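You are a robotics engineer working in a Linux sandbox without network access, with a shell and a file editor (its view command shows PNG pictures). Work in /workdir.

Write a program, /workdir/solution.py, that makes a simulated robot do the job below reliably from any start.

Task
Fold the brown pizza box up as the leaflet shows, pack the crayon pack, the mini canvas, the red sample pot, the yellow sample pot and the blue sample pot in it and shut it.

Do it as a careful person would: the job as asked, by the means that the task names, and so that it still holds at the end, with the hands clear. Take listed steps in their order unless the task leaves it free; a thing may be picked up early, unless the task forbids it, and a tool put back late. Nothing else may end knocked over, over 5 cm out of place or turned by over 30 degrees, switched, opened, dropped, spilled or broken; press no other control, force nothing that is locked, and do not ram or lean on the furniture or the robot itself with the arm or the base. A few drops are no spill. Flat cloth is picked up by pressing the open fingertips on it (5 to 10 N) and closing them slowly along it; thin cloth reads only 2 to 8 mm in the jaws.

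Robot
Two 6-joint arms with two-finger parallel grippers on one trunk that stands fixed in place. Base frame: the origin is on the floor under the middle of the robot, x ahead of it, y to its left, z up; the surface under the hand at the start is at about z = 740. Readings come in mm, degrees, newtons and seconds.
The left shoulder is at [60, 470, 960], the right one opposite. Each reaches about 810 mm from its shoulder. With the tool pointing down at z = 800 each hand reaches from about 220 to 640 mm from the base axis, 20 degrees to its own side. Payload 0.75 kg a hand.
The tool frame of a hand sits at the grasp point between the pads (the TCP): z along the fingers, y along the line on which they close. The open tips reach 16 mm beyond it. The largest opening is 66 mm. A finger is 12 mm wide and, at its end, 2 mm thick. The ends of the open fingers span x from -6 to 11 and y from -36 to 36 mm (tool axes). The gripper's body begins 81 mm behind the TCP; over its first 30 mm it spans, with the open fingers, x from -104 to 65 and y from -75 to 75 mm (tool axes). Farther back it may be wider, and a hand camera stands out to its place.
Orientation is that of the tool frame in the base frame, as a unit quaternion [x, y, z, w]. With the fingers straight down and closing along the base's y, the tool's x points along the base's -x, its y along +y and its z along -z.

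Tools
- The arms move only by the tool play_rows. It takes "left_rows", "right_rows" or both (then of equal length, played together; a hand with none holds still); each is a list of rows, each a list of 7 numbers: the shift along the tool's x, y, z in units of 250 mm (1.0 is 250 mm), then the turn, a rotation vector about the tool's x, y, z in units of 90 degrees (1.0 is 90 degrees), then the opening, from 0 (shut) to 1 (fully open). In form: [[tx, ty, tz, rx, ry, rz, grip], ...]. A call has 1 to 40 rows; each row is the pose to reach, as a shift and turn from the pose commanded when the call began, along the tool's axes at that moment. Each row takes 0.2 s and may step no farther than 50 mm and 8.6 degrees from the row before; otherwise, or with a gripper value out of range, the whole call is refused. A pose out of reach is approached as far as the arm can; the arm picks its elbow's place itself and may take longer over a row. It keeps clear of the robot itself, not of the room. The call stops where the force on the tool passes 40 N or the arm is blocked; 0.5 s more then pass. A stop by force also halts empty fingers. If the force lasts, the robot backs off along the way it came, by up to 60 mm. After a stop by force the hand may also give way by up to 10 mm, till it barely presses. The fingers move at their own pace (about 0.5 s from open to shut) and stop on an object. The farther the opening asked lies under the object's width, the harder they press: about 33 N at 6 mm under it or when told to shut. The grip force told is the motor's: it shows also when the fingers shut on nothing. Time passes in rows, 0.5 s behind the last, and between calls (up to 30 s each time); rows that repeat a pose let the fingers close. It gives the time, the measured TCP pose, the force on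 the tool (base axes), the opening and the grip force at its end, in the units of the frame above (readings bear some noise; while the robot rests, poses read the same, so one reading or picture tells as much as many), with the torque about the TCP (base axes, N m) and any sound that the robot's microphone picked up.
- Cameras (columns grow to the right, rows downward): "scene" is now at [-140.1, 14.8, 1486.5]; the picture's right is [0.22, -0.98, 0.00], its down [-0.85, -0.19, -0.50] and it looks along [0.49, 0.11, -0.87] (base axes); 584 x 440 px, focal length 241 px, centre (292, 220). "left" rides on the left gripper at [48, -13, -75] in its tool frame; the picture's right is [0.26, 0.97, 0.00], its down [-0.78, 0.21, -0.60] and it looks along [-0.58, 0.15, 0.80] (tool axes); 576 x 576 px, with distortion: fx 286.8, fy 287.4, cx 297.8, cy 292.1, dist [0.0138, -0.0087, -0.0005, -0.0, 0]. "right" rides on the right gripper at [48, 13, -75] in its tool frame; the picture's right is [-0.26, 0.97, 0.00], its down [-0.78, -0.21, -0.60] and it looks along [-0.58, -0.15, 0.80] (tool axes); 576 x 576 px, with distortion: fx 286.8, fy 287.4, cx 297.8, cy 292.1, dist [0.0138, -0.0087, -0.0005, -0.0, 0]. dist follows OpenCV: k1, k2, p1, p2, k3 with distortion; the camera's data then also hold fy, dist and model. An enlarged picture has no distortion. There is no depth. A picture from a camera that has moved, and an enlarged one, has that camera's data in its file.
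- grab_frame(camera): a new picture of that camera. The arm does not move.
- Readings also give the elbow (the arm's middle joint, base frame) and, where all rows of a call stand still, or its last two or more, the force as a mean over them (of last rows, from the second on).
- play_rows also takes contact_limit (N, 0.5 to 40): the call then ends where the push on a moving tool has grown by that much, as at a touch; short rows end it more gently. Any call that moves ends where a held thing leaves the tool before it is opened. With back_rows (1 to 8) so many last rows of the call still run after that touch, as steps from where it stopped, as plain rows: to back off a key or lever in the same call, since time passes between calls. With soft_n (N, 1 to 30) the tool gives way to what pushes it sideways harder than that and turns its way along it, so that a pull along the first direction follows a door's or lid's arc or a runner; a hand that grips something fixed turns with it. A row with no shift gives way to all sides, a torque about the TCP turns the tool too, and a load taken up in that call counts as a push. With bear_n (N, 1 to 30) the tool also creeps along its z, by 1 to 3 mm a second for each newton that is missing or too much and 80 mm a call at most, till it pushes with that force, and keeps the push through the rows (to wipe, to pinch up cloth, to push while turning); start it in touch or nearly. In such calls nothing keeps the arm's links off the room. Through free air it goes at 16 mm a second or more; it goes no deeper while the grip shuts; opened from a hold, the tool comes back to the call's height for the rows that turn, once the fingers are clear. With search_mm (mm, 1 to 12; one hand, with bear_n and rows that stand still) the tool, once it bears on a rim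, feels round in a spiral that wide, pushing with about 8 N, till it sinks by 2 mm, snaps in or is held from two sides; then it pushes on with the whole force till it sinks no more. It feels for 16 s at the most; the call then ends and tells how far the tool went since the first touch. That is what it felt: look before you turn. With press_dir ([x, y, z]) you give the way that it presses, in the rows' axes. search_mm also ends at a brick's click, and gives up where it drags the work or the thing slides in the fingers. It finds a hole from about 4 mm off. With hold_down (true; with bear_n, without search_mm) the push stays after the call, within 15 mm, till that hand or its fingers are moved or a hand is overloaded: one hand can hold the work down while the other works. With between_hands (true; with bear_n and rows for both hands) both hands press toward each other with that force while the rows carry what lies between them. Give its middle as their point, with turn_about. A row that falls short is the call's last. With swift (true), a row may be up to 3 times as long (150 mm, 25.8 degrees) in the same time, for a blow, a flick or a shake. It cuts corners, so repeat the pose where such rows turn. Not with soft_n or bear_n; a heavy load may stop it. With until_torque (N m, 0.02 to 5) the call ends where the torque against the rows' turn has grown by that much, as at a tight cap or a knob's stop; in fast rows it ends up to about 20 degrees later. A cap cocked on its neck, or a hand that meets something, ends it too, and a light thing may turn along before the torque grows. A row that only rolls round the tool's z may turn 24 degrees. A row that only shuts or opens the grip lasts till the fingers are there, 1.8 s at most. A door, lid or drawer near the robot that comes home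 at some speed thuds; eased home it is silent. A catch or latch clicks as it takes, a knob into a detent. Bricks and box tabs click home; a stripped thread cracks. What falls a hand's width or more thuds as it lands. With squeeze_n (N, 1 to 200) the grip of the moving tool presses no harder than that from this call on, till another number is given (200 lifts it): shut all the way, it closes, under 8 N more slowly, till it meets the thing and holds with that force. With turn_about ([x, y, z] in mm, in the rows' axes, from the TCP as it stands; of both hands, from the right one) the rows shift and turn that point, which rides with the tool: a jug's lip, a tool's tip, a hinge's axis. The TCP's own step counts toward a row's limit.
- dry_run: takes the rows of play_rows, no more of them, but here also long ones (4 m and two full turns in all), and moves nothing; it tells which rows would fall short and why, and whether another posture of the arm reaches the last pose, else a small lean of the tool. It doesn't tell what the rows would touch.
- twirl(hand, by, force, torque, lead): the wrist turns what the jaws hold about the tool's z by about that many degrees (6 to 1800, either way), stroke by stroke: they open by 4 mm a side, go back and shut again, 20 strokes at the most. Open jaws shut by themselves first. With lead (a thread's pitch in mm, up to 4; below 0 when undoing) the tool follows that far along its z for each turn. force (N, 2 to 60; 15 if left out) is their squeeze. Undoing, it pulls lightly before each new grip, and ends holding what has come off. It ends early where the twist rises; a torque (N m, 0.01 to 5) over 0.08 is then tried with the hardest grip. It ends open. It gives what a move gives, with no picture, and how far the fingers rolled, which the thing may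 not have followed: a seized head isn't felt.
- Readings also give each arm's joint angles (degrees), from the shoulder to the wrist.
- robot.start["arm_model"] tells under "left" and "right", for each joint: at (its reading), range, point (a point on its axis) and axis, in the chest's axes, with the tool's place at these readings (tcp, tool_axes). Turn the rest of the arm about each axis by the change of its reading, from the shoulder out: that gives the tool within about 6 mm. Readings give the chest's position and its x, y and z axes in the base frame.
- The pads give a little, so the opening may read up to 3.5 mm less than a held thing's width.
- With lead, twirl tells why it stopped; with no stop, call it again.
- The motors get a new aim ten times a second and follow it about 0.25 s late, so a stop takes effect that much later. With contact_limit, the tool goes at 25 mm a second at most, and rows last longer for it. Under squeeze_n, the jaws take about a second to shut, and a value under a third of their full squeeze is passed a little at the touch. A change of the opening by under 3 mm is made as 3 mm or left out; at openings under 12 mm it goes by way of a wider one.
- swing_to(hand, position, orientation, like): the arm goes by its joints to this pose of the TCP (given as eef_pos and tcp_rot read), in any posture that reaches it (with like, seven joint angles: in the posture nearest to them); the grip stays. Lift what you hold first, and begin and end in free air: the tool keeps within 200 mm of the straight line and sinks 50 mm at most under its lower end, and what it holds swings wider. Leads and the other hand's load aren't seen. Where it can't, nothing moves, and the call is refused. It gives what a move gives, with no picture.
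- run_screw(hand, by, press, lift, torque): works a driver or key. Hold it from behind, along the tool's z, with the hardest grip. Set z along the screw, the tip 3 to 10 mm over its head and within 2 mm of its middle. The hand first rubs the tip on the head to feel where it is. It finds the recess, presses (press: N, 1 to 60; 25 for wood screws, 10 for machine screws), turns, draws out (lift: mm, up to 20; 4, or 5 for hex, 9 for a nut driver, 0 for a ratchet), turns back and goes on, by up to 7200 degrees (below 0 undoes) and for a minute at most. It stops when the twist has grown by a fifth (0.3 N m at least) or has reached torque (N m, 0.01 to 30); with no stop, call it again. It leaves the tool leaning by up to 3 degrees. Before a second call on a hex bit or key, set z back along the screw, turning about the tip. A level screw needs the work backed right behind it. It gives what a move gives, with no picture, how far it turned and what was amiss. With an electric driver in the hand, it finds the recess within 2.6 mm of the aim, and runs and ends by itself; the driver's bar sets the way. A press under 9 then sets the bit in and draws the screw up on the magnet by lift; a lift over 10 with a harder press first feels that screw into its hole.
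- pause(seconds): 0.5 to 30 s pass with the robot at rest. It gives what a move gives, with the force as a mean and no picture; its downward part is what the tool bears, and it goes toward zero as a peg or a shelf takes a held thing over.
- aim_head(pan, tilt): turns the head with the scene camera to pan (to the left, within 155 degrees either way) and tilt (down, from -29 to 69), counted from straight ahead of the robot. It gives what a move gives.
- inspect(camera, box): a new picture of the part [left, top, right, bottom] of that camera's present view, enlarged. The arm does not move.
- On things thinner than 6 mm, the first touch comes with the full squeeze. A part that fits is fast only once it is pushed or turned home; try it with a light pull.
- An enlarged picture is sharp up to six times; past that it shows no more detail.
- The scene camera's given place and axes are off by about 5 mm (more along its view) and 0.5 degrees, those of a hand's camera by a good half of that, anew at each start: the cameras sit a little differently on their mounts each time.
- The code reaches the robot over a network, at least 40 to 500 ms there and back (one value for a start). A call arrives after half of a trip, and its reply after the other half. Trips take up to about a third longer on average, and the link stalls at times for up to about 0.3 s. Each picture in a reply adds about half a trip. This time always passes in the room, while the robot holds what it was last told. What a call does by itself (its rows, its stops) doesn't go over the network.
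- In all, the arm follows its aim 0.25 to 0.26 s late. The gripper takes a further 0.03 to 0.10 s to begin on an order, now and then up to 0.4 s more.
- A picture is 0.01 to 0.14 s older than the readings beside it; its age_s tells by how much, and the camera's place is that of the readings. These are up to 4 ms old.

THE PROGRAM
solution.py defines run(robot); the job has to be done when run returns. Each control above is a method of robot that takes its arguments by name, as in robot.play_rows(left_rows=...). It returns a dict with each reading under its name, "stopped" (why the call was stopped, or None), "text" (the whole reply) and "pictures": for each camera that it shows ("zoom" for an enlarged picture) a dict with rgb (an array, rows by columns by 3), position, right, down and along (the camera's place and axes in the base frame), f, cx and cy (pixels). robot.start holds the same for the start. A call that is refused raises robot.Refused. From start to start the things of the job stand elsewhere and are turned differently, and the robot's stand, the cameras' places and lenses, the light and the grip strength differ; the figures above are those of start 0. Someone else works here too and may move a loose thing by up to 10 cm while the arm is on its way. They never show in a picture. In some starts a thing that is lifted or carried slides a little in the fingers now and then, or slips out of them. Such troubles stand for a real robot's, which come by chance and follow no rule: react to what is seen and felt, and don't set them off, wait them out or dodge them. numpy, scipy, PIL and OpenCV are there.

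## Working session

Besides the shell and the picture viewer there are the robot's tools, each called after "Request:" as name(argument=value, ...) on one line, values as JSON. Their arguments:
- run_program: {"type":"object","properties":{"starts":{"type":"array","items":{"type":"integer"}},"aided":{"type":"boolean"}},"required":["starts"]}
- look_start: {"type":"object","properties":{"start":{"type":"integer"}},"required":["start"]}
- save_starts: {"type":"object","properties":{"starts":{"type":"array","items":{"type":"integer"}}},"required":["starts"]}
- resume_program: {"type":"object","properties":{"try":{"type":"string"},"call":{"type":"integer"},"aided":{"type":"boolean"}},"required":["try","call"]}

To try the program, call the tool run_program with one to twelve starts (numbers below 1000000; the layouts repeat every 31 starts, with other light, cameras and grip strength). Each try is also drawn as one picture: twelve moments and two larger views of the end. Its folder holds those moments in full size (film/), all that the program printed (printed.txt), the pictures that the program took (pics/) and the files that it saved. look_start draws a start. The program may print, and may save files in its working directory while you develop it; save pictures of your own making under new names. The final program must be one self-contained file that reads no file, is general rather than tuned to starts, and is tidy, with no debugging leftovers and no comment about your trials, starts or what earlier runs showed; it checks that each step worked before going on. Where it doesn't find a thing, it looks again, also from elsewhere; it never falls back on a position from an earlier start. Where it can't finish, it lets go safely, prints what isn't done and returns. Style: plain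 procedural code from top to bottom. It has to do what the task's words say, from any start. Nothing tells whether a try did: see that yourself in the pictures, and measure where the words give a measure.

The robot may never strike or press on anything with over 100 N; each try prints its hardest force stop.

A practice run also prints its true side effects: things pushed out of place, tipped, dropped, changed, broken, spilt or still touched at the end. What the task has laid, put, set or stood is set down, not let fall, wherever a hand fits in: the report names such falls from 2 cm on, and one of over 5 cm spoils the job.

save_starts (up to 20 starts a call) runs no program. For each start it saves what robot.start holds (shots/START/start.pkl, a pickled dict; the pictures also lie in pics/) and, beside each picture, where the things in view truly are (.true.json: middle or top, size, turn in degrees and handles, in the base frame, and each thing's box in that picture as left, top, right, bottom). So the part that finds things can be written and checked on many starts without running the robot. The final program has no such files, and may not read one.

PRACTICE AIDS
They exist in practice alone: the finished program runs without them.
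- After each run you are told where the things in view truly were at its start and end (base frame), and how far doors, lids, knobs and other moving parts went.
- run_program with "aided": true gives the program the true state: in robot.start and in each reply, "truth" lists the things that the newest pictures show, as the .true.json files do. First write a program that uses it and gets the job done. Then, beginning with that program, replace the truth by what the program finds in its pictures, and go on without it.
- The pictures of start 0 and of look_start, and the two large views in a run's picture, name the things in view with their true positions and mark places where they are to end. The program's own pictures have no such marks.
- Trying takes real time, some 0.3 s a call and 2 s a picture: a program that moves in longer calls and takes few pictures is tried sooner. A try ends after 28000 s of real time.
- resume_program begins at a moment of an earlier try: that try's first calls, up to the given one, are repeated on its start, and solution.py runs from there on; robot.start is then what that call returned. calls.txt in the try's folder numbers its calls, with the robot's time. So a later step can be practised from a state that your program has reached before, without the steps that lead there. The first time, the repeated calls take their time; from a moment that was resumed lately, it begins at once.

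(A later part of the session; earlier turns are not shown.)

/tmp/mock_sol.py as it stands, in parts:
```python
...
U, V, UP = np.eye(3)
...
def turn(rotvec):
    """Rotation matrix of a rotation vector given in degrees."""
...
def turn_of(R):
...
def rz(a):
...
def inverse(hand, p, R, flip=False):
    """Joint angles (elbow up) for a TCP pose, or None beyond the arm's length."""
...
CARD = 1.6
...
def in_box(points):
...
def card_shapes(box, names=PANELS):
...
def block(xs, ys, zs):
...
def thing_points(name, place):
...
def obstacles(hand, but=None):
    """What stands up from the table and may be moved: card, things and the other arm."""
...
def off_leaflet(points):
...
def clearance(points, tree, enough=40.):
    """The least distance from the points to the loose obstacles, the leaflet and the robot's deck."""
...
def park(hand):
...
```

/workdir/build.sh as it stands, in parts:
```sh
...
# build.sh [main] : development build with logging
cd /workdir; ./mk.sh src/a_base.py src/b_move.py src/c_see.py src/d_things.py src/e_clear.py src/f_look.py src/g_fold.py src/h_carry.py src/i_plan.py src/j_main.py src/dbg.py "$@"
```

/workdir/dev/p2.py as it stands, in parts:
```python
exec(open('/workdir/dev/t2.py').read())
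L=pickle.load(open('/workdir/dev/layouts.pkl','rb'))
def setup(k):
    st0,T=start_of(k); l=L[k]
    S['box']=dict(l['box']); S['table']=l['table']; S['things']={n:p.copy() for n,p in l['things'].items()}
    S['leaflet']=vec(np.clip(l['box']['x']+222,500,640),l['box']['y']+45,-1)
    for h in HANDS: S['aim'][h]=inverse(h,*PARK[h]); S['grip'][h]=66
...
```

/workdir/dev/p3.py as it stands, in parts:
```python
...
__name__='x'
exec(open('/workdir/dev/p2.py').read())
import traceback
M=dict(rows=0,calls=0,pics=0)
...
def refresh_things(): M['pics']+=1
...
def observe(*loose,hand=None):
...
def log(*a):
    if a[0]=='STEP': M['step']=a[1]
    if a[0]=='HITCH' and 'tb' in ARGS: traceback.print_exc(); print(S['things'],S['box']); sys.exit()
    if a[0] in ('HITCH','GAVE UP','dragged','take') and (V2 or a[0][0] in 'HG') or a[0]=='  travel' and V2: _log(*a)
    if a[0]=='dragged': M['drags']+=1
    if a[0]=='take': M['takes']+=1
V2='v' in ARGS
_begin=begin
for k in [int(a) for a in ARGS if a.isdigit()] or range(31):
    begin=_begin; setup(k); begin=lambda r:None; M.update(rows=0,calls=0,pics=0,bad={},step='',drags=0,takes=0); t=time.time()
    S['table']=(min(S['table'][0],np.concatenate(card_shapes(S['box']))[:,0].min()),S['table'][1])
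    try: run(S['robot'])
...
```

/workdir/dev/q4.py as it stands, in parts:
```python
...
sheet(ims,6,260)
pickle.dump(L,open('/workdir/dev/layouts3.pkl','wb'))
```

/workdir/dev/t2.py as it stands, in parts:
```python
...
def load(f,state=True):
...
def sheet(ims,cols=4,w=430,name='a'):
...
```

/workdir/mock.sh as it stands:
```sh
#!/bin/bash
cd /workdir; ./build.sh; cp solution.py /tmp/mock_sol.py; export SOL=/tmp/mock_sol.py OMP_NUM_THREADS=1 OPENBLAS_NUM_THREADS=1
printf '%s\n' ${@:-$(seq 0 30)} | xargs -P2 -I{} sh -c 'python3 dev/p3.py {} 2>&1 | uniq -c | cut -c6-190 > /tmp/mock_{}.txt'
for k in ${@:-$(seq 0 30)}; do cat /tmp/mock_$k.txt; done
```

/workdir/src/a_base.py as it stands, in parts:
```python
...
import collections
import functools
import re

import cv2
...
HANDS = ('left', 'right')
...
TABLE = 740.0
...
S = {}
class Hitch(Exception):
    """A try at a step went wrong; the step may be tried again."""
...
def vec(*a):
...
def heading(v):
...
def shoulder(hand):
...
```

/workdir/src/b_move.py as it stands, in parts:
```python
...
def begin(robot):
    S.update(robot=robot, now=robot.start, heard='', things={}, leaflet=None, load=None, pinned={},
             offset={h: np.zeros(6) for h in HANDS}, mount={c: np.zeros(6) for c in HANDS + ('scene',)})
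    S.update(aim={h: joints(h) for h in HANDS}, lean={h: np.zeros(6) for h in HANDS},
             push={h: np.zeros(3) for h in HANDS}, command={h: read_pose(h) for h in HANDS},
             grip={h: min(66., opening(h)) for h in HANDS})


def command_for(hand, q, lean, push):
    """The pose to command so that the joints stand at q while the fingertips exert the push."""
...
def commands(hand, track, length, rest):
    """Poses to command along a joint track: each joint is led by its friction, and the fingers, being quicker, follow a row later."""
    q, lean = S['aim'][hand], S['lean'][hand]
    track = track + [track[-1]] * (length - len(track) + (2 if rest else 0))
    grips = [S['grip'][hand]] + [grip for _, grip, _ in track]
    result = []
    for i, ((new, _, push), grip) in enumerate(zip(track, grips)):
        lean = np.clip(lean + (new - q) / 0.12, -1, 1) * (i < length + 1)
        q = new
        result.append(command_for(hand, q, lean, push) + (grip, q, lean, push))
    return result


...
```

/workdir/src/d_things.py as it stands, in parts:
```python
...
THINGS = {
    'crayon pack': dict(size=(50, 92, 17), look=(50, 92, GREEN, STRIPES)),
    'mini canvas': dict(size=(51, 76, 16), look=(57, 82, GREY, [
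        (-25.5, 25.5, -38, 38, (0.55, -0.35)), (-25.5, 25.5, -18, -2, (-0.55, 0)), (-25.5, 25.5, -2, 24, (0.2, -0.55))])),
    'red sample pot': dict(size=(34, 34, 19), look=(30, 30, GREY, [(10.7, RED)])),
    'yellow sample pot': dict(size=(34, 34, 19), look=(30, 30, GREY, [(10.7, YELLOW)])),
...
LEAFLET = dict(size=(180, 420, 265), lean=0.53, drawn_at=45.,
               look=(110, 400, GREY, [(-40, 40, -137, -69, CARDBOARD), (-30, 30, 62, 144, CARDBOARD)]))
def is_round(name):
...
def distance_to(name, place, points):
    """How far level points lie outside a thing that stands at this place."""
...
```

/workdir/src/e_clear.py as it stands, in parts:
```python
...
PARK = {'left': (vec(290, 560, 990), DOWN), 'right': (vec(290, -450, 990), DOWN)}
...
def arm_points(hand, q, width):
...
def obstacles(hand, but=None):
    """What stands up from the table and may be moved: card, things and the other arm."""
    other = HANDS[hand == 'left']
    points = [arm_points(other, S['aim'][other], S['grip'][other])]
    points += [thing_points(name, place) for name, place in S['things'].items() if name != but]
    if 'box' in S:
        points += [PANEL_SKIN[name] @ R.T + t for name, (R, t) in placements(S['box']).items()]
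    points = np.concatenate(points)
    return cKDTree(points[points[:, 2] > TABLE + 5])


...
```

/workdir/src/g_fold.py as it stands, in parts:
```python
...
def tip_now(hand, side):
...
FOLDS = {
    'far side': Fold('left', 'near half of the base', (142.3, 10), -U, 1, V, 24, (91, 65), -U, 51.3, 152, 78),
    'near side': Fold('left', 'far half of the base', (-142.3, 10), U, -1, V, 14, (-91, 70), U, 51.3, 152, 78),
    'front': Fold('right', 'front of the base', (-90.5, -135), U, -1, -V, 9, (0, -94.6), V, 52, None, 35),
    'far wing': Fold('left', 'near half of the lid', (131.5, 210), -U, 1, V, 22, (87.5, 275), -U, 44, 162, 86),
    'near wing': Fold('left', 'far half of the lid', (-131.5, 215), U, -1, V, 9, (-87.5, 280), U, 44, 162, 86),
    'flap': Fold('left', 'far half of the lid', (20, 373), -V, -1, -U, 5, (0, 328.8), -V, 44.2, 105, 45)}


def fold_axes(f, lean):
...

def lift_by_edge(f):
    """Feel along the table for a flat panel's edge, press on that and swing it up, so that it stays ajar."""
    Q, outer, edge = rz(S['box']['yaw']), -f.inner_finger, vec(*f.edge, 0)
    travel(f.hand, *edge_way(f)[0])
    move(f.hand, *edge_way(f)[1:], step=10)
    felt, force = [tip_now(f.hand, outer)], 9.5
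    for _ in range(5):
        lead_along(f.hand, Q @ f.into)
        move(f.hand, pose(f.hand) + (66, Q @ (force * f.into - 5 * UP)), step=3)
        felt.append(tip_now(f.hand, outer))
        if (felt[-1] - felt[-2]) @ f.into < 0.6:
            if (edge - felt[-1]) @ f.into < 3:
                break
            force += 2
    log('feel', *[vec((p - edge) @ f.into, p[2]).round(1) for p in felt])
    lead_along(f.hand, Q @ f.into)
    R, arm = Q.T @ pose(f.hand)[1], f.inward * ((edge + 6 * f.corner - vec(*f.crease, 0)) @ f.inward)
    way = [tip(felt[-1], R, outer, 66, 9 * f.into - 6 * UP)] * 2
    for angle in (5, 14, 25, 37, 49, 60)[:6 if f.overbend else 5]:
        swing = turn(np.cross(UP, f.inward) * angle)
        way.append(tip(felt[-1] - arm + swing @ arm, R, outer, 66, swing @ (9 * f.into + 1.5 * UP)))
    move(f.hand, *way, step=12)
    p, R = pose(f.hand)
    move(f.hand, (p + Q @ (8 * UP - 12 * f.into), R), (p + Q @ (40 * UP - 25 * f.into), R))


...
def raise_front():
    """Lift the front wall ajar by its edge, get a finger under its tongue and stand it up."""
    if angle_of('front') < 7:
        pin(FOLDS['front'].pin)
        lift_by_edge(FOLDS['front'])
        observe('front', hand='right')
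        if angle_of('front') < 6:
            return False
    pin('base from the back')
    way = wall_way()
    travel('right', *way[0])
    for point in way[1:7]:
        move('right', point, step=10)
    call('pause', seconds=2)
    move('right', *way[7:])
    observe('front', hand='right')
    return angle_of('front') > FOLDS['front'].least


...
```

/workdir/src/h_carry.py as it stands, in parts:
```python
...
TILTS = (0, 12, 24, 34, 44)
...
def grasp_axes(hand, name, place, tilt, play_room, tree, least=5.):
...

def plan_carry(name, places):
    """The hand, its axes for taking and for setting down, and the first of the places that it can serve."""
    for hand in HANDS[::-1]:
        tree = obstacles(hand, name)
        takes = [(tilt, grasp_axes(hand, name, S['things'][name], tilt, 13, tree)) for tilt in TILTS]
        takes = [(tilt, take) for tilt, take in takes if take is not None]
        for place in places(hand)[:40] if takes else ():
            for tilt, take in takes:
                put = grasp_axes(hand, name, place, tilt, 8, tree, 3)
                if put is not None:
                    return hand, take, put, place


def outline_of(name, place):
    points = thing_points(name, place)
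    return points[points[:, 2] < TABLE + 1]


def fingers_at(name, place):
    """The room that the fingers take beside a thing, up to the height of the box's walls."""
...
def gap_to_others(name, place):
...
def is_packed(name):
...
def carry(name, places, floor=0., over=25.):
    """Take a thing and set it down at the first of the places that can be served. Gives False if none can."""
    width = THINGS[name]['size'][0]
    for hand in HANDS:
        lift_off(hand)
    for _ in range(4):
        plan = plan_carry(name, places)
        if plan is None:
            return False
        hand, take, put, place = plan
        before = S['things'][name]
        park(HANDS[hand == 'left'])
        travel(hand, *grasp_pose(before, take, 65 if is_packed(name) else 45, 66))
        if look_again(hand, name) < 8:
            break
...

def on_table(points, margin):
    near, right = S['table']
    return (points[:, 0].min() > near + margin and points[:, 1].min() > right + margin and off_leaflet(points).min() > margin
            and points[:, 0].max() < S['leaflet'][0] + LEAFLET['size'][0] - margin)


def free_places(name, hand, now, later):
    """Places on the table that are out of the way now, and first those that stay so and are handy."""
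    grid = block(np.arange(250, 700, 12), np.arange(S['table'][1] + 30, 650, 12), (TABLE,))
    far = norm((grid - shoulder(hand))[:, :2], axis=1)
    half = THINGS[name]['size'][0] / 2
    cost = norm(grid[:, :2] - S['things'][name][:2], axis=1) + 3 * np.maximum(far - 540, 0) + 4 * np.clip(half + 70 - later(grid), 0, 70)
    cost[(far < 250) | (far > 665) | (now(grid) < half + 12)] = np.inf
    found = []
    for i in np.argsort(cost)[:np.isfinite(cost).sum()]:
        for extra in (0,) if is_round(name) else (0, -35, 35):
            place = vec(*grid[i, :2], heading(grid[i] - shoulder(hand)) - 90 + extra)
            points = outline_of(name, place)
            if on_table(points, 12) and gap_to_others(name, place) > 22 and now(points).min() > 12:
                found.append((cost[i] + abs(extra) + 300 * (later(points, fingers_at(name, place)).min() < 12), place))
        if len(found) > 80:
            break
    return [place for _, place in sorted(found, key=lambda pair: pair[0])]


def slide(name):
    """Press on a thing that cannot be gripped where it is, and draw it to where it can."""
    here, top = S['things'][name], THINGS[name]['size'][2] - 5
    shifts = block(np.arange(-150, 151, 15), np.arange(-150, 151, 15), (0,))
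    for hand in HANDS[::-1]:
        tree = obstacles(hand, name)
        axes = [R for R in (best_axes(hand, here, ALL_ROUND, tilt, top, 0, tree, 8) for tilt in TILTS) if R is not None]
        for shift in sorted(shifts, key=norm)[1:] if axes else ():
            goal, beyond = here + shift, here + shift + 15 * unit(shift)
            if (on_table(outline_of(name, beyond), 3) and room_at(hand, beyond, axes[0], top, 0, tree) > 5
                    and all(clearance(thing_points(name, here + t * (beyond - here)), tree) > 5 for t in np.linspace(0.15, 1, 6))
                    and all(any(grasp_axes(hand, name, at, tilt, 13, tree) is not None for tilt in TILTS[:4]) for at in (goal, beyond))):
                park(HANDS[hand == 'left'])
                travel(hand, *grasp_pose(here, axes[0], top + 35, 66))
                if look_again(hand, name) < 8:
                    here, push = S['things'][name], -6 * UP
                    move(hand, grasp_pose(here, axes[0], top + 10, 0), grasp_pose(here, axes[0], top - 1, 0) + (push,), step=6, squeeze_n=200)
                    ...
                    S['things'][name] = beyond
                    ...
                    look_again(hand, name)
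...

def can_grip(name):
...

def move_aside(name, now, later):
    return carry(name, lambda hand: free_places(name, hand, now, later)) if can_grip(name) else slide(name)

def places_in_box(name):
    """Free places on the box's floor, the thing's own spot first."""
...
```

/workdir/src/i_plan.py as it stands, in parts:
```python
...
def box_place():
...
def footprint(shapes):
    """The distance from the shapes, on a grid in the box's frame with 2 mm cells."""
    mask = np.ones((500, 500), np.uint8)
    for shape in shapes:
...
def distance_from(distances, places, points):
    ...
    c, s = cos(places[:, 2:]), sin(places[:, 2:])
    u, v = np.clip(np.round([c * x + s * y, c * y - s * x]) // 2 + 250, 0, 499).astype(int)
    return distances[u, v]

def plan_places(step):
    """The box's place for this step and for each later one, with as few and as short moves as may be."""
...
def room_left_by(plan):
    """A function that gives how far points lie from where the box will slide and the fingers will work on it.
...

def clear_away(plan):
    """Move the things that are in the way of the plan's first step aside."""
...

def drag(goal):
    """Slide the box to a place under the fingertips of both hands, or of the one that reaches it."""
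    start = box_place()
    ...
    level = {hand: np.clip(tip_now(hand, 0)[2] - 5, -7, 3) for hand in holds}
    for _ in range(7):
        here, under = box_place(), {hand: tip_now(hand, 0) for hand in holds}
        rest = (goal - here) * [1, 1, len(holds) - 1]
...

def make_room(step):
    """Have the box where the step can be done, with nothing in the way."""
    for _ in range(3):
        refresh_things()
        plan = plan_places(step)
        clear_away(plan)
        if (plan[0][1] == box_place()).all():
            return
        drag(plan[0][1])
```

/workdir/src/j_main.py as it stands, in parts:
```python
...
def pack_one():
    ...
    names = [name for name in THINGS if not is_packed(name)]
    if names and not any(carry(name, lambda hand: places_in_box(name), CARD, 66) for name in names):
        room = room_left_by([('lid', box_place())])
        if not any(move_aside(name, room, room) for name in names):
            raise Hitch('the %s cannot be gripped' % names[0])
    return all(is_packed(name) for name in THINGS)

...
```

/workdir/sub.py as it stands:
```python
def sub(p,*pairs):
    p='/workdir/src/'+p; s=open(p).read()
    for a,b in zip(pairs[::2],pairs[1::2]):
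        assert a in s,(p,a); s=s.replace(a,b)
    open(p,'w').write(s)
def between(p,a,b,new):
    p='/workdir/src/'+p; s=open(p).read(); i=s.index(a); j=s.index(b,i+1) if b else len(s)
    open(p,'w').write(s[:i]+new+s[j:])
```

View /workdir/pics/a.png

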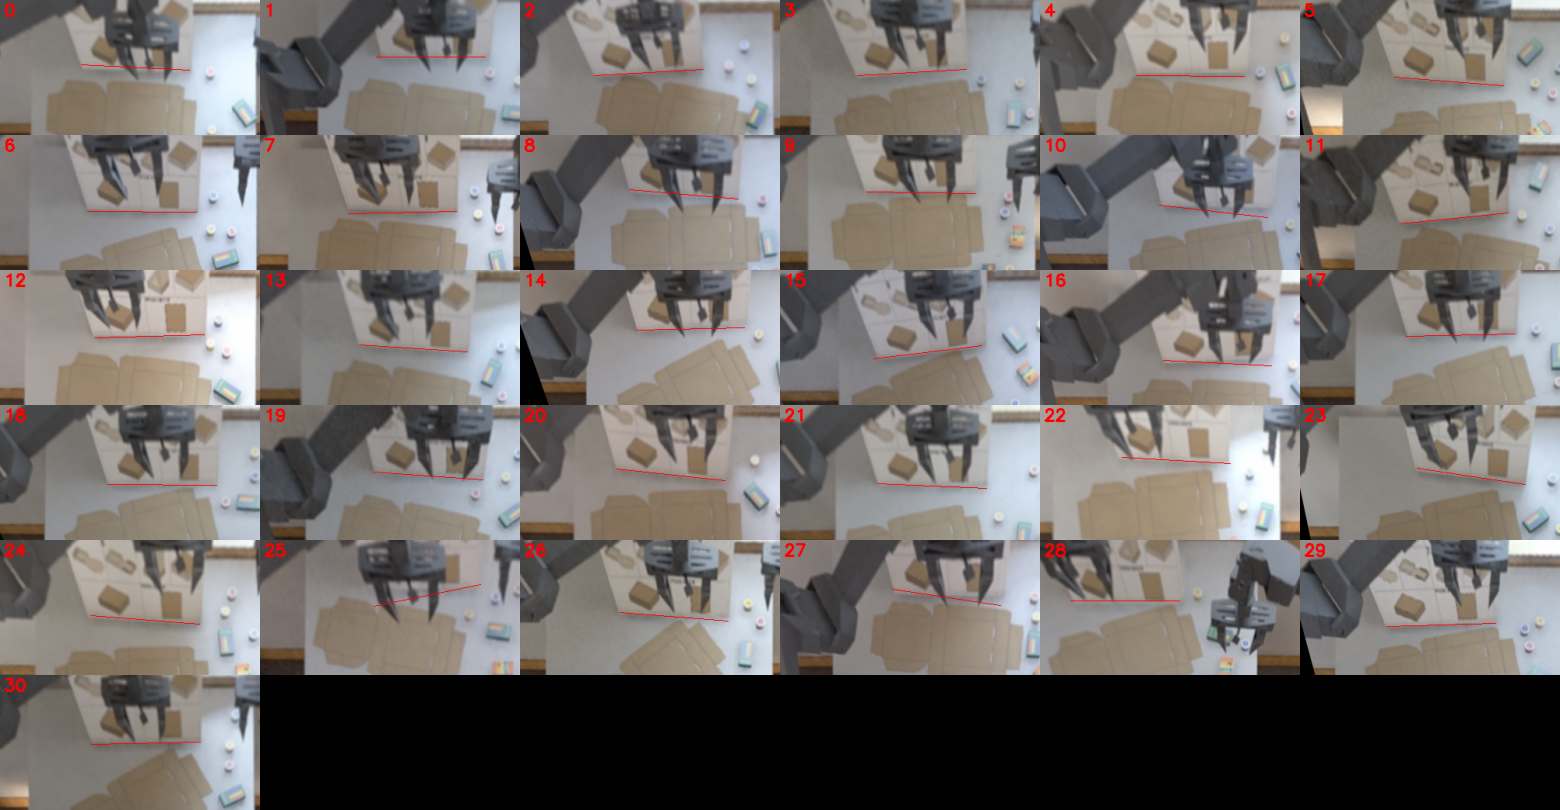

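```bash
cd /workdir && python3 - <<'E'
import pickle,numpy as np
L=pickle.load(open('dev/layouts3.pkl','rb'))
L[25]['leaflet']=np.array([680,150,0.]); L[10]['leaflet']=np.array([580,80,-2.]); L[27]['leaflet']=np.array([645,108,-3.])
for k in range(31): t=L[k]['table']; L[k]['table']=(t[0],t[1],t[1]+870)
pickle.dump(L,open('dev/layouts3.pkl','wb'))
s=open('dev/p2.py').read().replace('layouts.pkl','layouts3.pkl').replace("vec(np.clip(l['box']['x']+222,500,640),l['box']['y']+45,-1)","l['leaflet'].copy()")
open('dev/p2.py','w').write(s)
for f in ('dev/p3.py','dev/p4.py'):
    s=open(f).read().replace("S['table'][1])","*S['table'][1:])"); open(f,'w').write(s)
exec(open('/workdir/sub.py').read())
between('h_carry.py','def plan_carry(','def outline_of','''def plan_carry(name, start, places):
    """The hand, its axes for taking and for setting down, and the first of the places that it can serve."""
    for hand in HANDS[::-1]:
        tree = obstacles(hand, name)
        takes = [(tilt, grasp_axes(hand, name, start, tilt, 13, tree)) for tilt in TILTS]
        takes = [(tilt, take) for tilt, take in takes if take is not None]
        for place in itertools.islice(places(hand), 40) if takes else ():
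            for tilt, take in takes:
                put = grasp_axes(hand, name, place, tilt, 8, tree, 3)
                if put is not None:
                    return hand, take, put, place


''')
sub('h_carry.py','plan = plan_carry(name, places)',"plan = plan_carry(name, S['things'][name], places)")
sub('a_base.py','import functools\n','import functools\nimport itertools\n')
between('h_carry.py','def on_table(','def slide(','''def on_table(points, margin):
    near, right, left = S['table']
    low, high = points.min(0) - margin, points.max(0) + margin
    return (near < low[0] and high[0] < S['leaflet'][0] + LEAFLET['size'][0] and right < low[1] and high[1] < left
            and off_leaflet(points).min() > margin)


def table_grid():
    return block(np.arange(250, 700, 12), np.arange(S['table'][1] + 26, S['table'][2] - 25, 12), (TABLE,))


def free_places(name, hand, room):
    """Places on the table within a hand's reach that the box leaves free, the handiest first."""
    grid, half = table_grid(), THINGS[name]['size'][0] / 2
    far, moved = norm((grid - shoulder(hand))[:, :2], axis=1), norm(grid[:, :2] - S['things'][name][:2], axis=1)
    cost = 0.5 * moved + 3 * np.maximum(far - 540, 0) + 2 * np.clip(half + 50 - room(grid), 0, 50)
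    cost[(far < 250) | (far > 665) | (moved < 25) | (room(grid) < half + 12)] = np.inf
    for i in np.argsort(cost)[:np.isfinite(cost).sum()]:
        radial = heading(grid[i] - shoulder(hand)) - 90
        for yaw in (0,) if is_round(name) else (radial, radial - 35, radial + 35, 90):
            place = vec(*grid[i, :2], yaw)
            points = outline_of(name, place)
            if on_table(points, 12) and gap_to_others(name, place) > 22 and room(points, fingers_at(name, place)).min() > 12:
                yield place


def midway_places(name, hand, onward):
    """Places on the table or on flat card from which the other hand can take a thing on to the onward places."""
    grid, tree = table_grid()[::3], obstacles(hand, name)
    far = np.max([norm((grid - shoulder(h))[:, :2], axis=1) for h in HANDS], 0)
    places = [vec(*grid[i, :2], yaw) for i in np.argsort(far) if far[i] < 640 for yaw in ((0,) if is_round(name) else (0, 90))]
    places = (place for place in places if abs(in_box(outline_of(name, place))[:, :2]).max(1).min() > 100
              and on_table(outline_of(name, place), 12) and clearance(thing_points(name, place), tree) > 22)
    return (place for place in itertools.islice(places, 12) if plan_carry(name, place, lambda h: onward(h) if h != hand else ()))


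def bring(name, places, floor=0., over=25.):
    """Carry a thing to one of the places, by way of the other hand if need be."""
    return (carry(name, places, floor, over)
            or carry(name, lambda hand: midway_places(name, hand, places)) and carry(name, places, floor, over))


''')
between('h_carry.py','def move_aside(','def places_in_box','''def move_aside(name, *rooms):
    """Take a thing to a place that is free by the first of the rooms that has one."""
    if not can_grip(name):
        return slide(name)
    return any(bring(name, lambda hand: free_places(name, hand, room)) for room in rooms)


''')
between('i_plan.py','def clear_away(','def drag(','''def in_the_way(room):
    return [name for name, at in S['things'].items() if not is_packed(name) and room(outline_of(name, at)).min() < 6]


def free_fingers(name, room):
    """Move the neighbour that most hems a thing in."""
    gaps = {other: distance_to(other, at, fingers_at(name, S['things'][name])).min() for other, at in S['things'].items()
            if other != name and not is_packed(other)}
    return any(move_aside(other, room) for other in sorted(gaps, key=gaps.get) if gaps[other] < 15)


def clear_away(plan):
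    """Move the things that are in the way of the plan's first step aside, if possible for good. Gives whether all are."""
    now, later = room_left_by(plan[:1]), room_left_by(plan)
    last_move = (plan[0][1] != box_place()).any() and all((place == plan[0][1]).all() for _, place in plan)
    hemmed_in = [name for name, at in S['things'].items() if last_move and not is_packed(name)
                 and later(outline_of(name, at), fingers_at(name, at)).min() <= 6]
    for _ in range(10):
        names = in_the_way(now)
        hemmed_in = [name for name in hemmed_in if name not in names]
        if not names:
            for name in hemmed_in:
                move_aside(name, later)
            return True
        if not (any(move_aside(name, room) for room in (later, now) for name in names) or any(free_fingers(name, now) for name in names)):
            break
    return False


''')
between('i_plan.py','def make_room(',None,'''def make_room(step):
    """Have the box where the step can be done, with nothing in the way."""
    for _ in range(5):
        refresh_things()
        plan = plan_places(step)
        goal = plan[0][1]
        if not clear_away(plan):
            goal = next((place for place in np.linspace(goal, box_place(), 12)[:-2] if not in_the_way(room_left_by([(step, place)]))), None)
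            if goal is None:
                raise Hitch('things stay in the way of the box')
        elif (goal == box_place()).all():
            return
        drag(goal)
''')
sub('j_main.py','''    if names and not any(carry(name, lambda hand: places_in_box(name), CARD, 66) for name in names):
        room = room_left_by([('lid', box_place())])
        if not any(move_aside(name, room, room) for name in names):
            raise Hitch('the %s cannot be gripped' % names[0])
''','''    if names and not any(way(name, lambda hand: places_in_box(name), CARD, 66) for way in (carry, bring) for name in names):
        if not any(slide(name) for name in names if not can_grip(name)):
            raise Hitch('the %s cannot be packed' % names[0])
''')
sub('b_move.py','''        lean = np.clip(lean + (new - q) / 0.12, -1, 1) * (i < length + 1)
        q = new
''','''        lean = np.clip(lean + (new - q) / 0.12, -1, 1) * (i < length + 1)
        q = new
''')
E
grep -n "S\['table'\]" src/*.py; ./mock.sh 0 2 3 5 6 7 11 12 19 22 26 28
```

```text
src/f_look.py:23:        S['table'], S['leaflet'] = find_table(view), find_leaflet(view)
src/f_look.py:24:        log('room', S['table'], S['leaflet'])
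src/f_look.py:156:    for y in S['table'][1] + vec(230, 650):
src/h_carry.py:169:    near, right, left = S['table']
src/h_carry.py:176:    return block(np.arange(250, 700, 12), np.arange(S['table'][1] + 26, S['table'][2] - 25, 12), (TABLE,))
src/i_plan.py:77:        spare += [at[:, k] + (need['bearing'] @ Q[k]).min() - S['table'][k] - 4 for k in (0, 1)]
src/i_plan.py:107:        cost += 0.01 * np.maximum(0, S['table'][1] + 70 - places[:, 1] - demands_of(later)['card'][:, 1].min())
 1 0 cpu 15 min 19.4 drags 2 takes 9 {}
 1 2 cpu 13 min 18.7 drags 2 takes 8 {}
 1 3 cpu 14 min 18.6 drags 2 takes 7 {}
 1 5 cpu 16 min 18.4 drags 2 takes 6 {}
 1 6 cpu 20 min 19.8 drags 3 takes 8 {}
 1 7 cpu 23 min 19.7 drags 2 takes 9 {}
 1 11 cpu 19 min 19.9 drags 3 takes 8 {}
 1 12 cpu 18 min 19.3 drags 2 takes 9 {}
 1 19 cpu 18 min 18.8 drags 2 takes 8 {}
 1 22 cpu 27 min 19.4 drags 2 takes 8 {}
 1 26 cpu 26 min 20.7 drags 3 takes 10 {('pack', 'left', 'carry'): array([160.,  -3.,  22.]), ('pack', 'left', 'park'): array([161.,  -8.,  20.])}
 6 HITCH far side things stay in the way of the box
 1 GAVE UP the far side does not stand
 1 Not done: the far side does not stand
 1 28 cpu 19 min 4.2 drags 1 takes 6 {}
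```

```bash
cd /workdir && python3 - <<'E'
exec(open('/workdir/sub.py').read())
sub('b_move.py','''    q, lean = S['aim'][hand], S['lean'][hand]
    track = track''','''    q, lean, (p, R) = S['aim'][hand], S['lean'][hand], S['command'][hand]
    track = track''','''        result.append(command_for(hand, q, lean, push) + (grip, q, lean, push))
''','''        place, axes = command_for(hand, q, lean, push)
        swing = turn_of(R.T @ axes)
        share = 1 / max(1, norm(place - p) / 49, norm(swing) / 8.4)
        p, R = p + share * (place - p), R @ turn(share * swing)
        result.append((p, R, grip, q, lean, push))
''', "load=None, pinned={},", "load=None, pinned={}, lifts=collections.Counter(),")
sub('g_fold.py','''def lift_by_edge(f):
    """Feel along the table for a flat panel's edge, press on that and swing it up, so that it stays ajar."""
    Q, outer, edge = rz(S['box']['yaw']), -f.inner_finger, vec(*f.edge, 0)
''','''def lift_by_edge(name):
    """Feel along the table for a flat panel's edge, press on that and swing it up, so that it stays ajar."""
    f, firm = FOLDS[name], EDGE_FORCES[S['lifts'][name] % len(EDGE_FORCES)]
    S['lifts'][name] += 1
    Q, outer, edge = rz(S['box']['yaw']), -f.inner_finger, vec(*f.edge, 0)
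''','felt, force = [tip_now(f.hand, outer)], 9.5','felt, force = [tip_now(f.hand, outer)], firm',
"log('feel', ","log('feel', firm, ",
'66, 9 * f.into - 6 * UP)] * 2','66, firm * f.into - 6 * UP)] * 2','swing @ (9 * f.into + 1.5 * UP)','swing @ (firm * f.into + 1.5 * UP)',
'        lift_by_edge(f)\n','        lift_by_edge(name)\n',"lift_by_edge(FOLDS['front'])\n        observe('front', hand='right')\n","lift_by_edge('front')\n        park('right')\n        observe('front')\n",
"44.2, 105, 45)}\n","44.2, 105, 45)}\nEDGE_FORCES = (11.5, 13.5, 15.5, 9.5)\n")
sub('j_main.py','tries=6','tries=8')
E
cat > dev/p4.py <<'E'
import sys
ARGS=sys.argv[1:]
__name__='x'
exec(open('/workdir/dev/p2.py').read())
def topview(rooms=(),sc=.5):
    im=np.full((int(720*sc),int(1300*sc),3),235,np.uint8)
    def px(p): p=np.asarray(p); return np.round(np.c_[(850-p[:,1])*sc,(860-p[:,0])*sc]).astype(np.int32)
    g=block(range(150,760,8),range(-420,850,8),(TABLE,))
    for room,c in zip(rooms,((255,200,200),(255,150,150))):
        for p in px(g[room(g)<6]): cv2.circle(im,tuple(int(a) for a in p),2,c,-1)
    for s in card_shapes(S['box']): cv2.polylines(im,[px(s)],True,(140,90,30))
    n,r,l=S['table']; cv2.polylines(im,[px([[860,l],[n,l],[n,r],[860,r]])],False,(0,0,0))
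    lf=S['leaflet']; cv2.polylines(im,[px(np.array([[0,-210,0],[180,-210,0],[180,210,0],[0,210,0]])@rz(lf[2]).T+[*lf[:2],0])],True,(0,0,200))
    for n,p in S['things'].items(): cv2.fillConvexPoly(im,cv2.convexHull(px(outline_of(n,p))),{'c':(0,150,0),'m':(200,120,0),'r':(220,0,0),'y':(200,200,0),'b':(0,0,255)}[n[0]])
    for h in HANDS: cv2.circle(im,tuple(int(a) for a in px([shoulder(h)])[0]),int(650*sc),(150,150,150))
    return im
E
cat >> dev/p3.py <<'E'
if 'draw' in ARGS: sheet(IMS[:12],4,420)
E
python3 - <<'E'
s=open('/workdir/dev/p3.py').read()
s=s.replace("exec(open('/workdir/dev/p2.py').read())","exec(open('/workdir/dev/p4.py').read()); IMS=[]").replace("    if a[0]=='dragged': M","    if a[0] in ('dragged','take','HITCH') and 'draw' in ARGS: IMS.append(topview(M.get('rooms',())))\n    if a[0]=='dragged': M")
s=s.replace("V2='v' in ARGS","""V2='v' in ARGS
_ca=clear_away
def clear_away(plan): M['rooms']=room_left_by(plan),room_left_by(plan[:1]); return _ca(plan)""").replace("if a[0] in ('HITCH','GAVE UP','dragged','take') and","if a[0] in ('HITCH','GAVE UP','dragged','take','plan') and")
open('/workdir/dev/p3.py','w').write(s)
E
./build.sh; python3 dev/p3.py 28 v draw | cut -c1-200 | uniq | head -30
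```

```text
plan far side [434.0 345.0 17.0] (far side [370.0 160.0 -16.0] 10) (far front ear [355.0 115.0 -4.0] 14) (far wing [305.0 -10.0 -16.0] 0) (back [305.0 30.0 -8.0] 7) least 0
take crayon pack left height -0.0 width 50 tilt 12.0 to [574.0 642.0 -36.5]
take mini canvas right height 0.0 width 51 tilt 24.0 to [526.0 -42.0 90.0]
take red sample pot left height 0.0 width 34 tilt 0.0 to [586.0 546.0 0.0]
take blue sample pot left height 0.0 width 34 tilt 24.0 to [538.0 702.0 0.0]
dragged (left) [434.0 345.0 17.0] [370.0 160.0 -16.0] [370.0 160.0 17.0]
plan far side [370.0 160.0 17.0] (near side [380.0 130.0 -12.0] 10) (roll [325.0 130.0 -12.0] 13) (far wing [325.0 -15.0 -12.0] 1) (back [305.0 30.0 -8.0] 7) least 1
take mini canvas right height 0.0 width 51 tilt 24.0 to [262.0 -18.0 0.0]
take mini canvas right height -0.0 width 51 tilt 0.0 to [262.0 18.0 0.0]
HITCH far side things stay in the way of the box
plan far side [370.0 160.0 17.0] (near side [395.0 95.0 -8.0] 22) (far wing [340.0 -20.0 -8.0] 3) (back [305.0 30.0 -8.0] 7) least 3
HITCH far side things stay in the way of the box
plan far side [370.0 160.0 17.0] (near side [395.0 95.0 -8.0] 22) (far wing [340.0 -20.0 -8.0] 3) (back [305.0 30.0 -8.0] 7) least 3
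HITCH far side things stay in the way of the box
plan far side [370.0 160.0 17.0] (near side [395.0 95.0 -8.0] 22) (far wing [340.0 -20.0 -8.0] 3) (back [305.0 30.0 -8.0] 7) least 3
HITCH far side things stay in the way of the box
plan far side [370.0 160.0 17.0] (near side [395.0 95.0 -8.0] 22) (far wing [340.0 -20.0 -8.0] 3) (back [305.0 30.0 -8.0] 7) least 3
HITCH far side things stay in the way of the box
plan far side [370.0 160.0 17.0] (near side [395.0 95.0 -8.0] 22) (far wing [340.0 -20.0 -8.0] 3) (back [305.0 30.0 -8.0] 7) least 3
HITCH far side things stay in the way of the box
plan far side [370.0 160.0 17.0] (near side [395.0 95.0 -8.0] 22) (far wing [340.0 -20.0 -8.0] 3) (back [305.0 30.0 -8.0] 7) least 3
HITCH far side things stay in the way of the box
plan far side [370.0 160.0 17.0] (near side [395.0 95.0 -8.0] 22) (far wing [340.0 -20.0 -8.0] 3) (back [305.0 30.0 -8.0] 7) least 3
HITCH far side things stay in the way of the box
GAVE UP the far side does not stand
Not done: the far side does not stand
28 cpu 29 min 4.2 drags 1 takes 6 {}
```

View /workdir/pics/a.png

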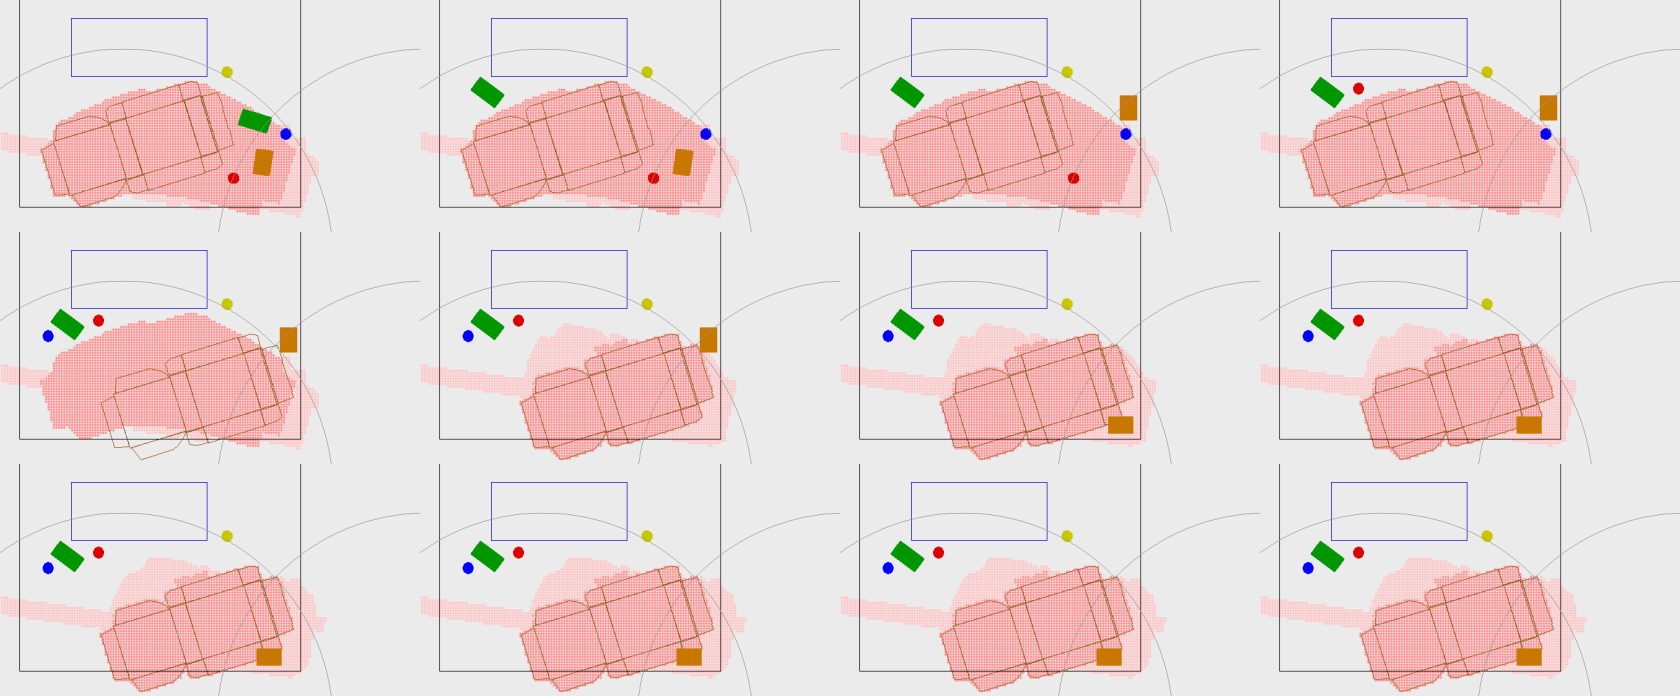

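```bash
cd /workdir && python3 - <<'E'
exec(open('/workdir/sub.py').read())
sub('i_plan.py','mask = np.ones((500, 500), np.uint8)','mask = np.ones((500, 600), np.uint8)',
"u, v = np.clip(np.round([c * x + s * y, c * y - s * x]) // 2 + 250, 0, 499).astype(int)\n    return distances[u, v]",
"u, v = np.round([c * x + s * y, c * y - s * x]).astype(int) // 2 + 250\n    return distances[np.clip(u, 0, 499), np.clip(v, 0, 599)]",
"    for _ in range(7):\n        here, under","    for _ in range(7 if len(holds) > 1 else 1):\n        here, under",
"    for _ in range(5):\n        refresh_things()","    for _ in range(8):\n        refresh_things()",
'"""Slide the box to a place under the fingertips of both hands, or of the one that reaches it."""','"""Slide the box to a place under the fingertips of both hands, or some of the way under the one that reaches it."""')
sub('e_clear.py','''    """What stands up from the table and may be moved: card, things and the other arm."""
    other = HANDS[hand == 'left']
    points = [arm_points(other, S['aim'][other], S['grip'][other])]
''','''    """What stands up from the table and may be moved: card, things and the other arm, which parks while a thing is handled."""
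    other = HANDS[hand == 'left']
    points = [arm_points(other, inverse(other, *PARK[other]) if but else S['aim'][other], S['grip'][other])]
''')
E
./mock.sh
```

```text
 1 0 cpu 19 min 19.4 drags 2 takes 9 {}
 1 1 cpu 17 min 16.8 drags 1 takes 5 {}
 1 2 cpu 14 min 18.7 drags 2 takes 8 {}
 1 3 cpu 16 min 19.1 drags 3 takes 7 {}
 1 4 cpu 19 min 17.6 drags 3 takes 5 {}
 1 5 cpu 22 min 18.4 drags 2 takes 6 {}
 1 6 cpu 28 min 19.6 drags 3 takes 8 {}
 1 7 cpu 25 min 19.6 drags 3 takes 8 {('pack', 'left', 'park'): array([162., -12.,  13.])}
 1 8 cpu 23 min 18.5 drags 3 takes 7 {}
 1 9 cpu 25 min 19.8 drags 3 takes 9 {}
 1 10 cpu 22 min 17.8 drags 1 takes 7 {}
 1 11 cpu 24 min 19.9 drags 3 takes 8 {}
 1 12 cpu 21 min 19.7 drags 3 takes 9 {}
 1 13 cpu 26 min 19.7 drags 3 takes 8 {}
 1 14 cpu 20 min 16.9 drags 1 takes 5 {}
 1 15 cpu 23 min 19.0 drags 3 takes 7 {}
 1 16 cpu 20 min 19.0 drags 4 takes 6 {}
 1 17 cpu 19 min 17.9 drags 2 takes 6 {}
 1 18 cpu 20 min 19.1 drags 4 takes 7 {}
 1 19 cpu 19 min 18.8 drags 2 takes 8 {}
 1 20 cpu 18 min 17.9 drags 2 takes 6 {}
 1 21 cpu 20 min 18.6 drags 3 takes 6 {}
 1 22 cpu 22 min 19.7 drags 3 takes 8 {}
 1 23 cpu 20 min 18.6 drags 3 takes 6 {}
 1 24 cpu 22 min 19.6 drags 3 takes 8 {}
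 1 25 cpu 27 min 19.9 drags 4 takes 7 {}
 1 26 cpu 29 min 20.9 drags 3 takes 10 {('roll', 'left', 'carry'): array([127.,  -8.,  20.]), ('pack', 'left', 'carry'): array([160.,  -3.,  22.]), ('pack', 'left', 'park'): array([161.
 1 27 cpu 23 min 17.3 drags 2 takes 5 {}
 1 28 cpu 39 min 24.1 drags 7 takes 12 {}
 1 29 cpu 28 min 19.4 drags 4 takes 6 {}
 1 30 cpu 26 min 19.5 drags 3 takes 7 {}
```

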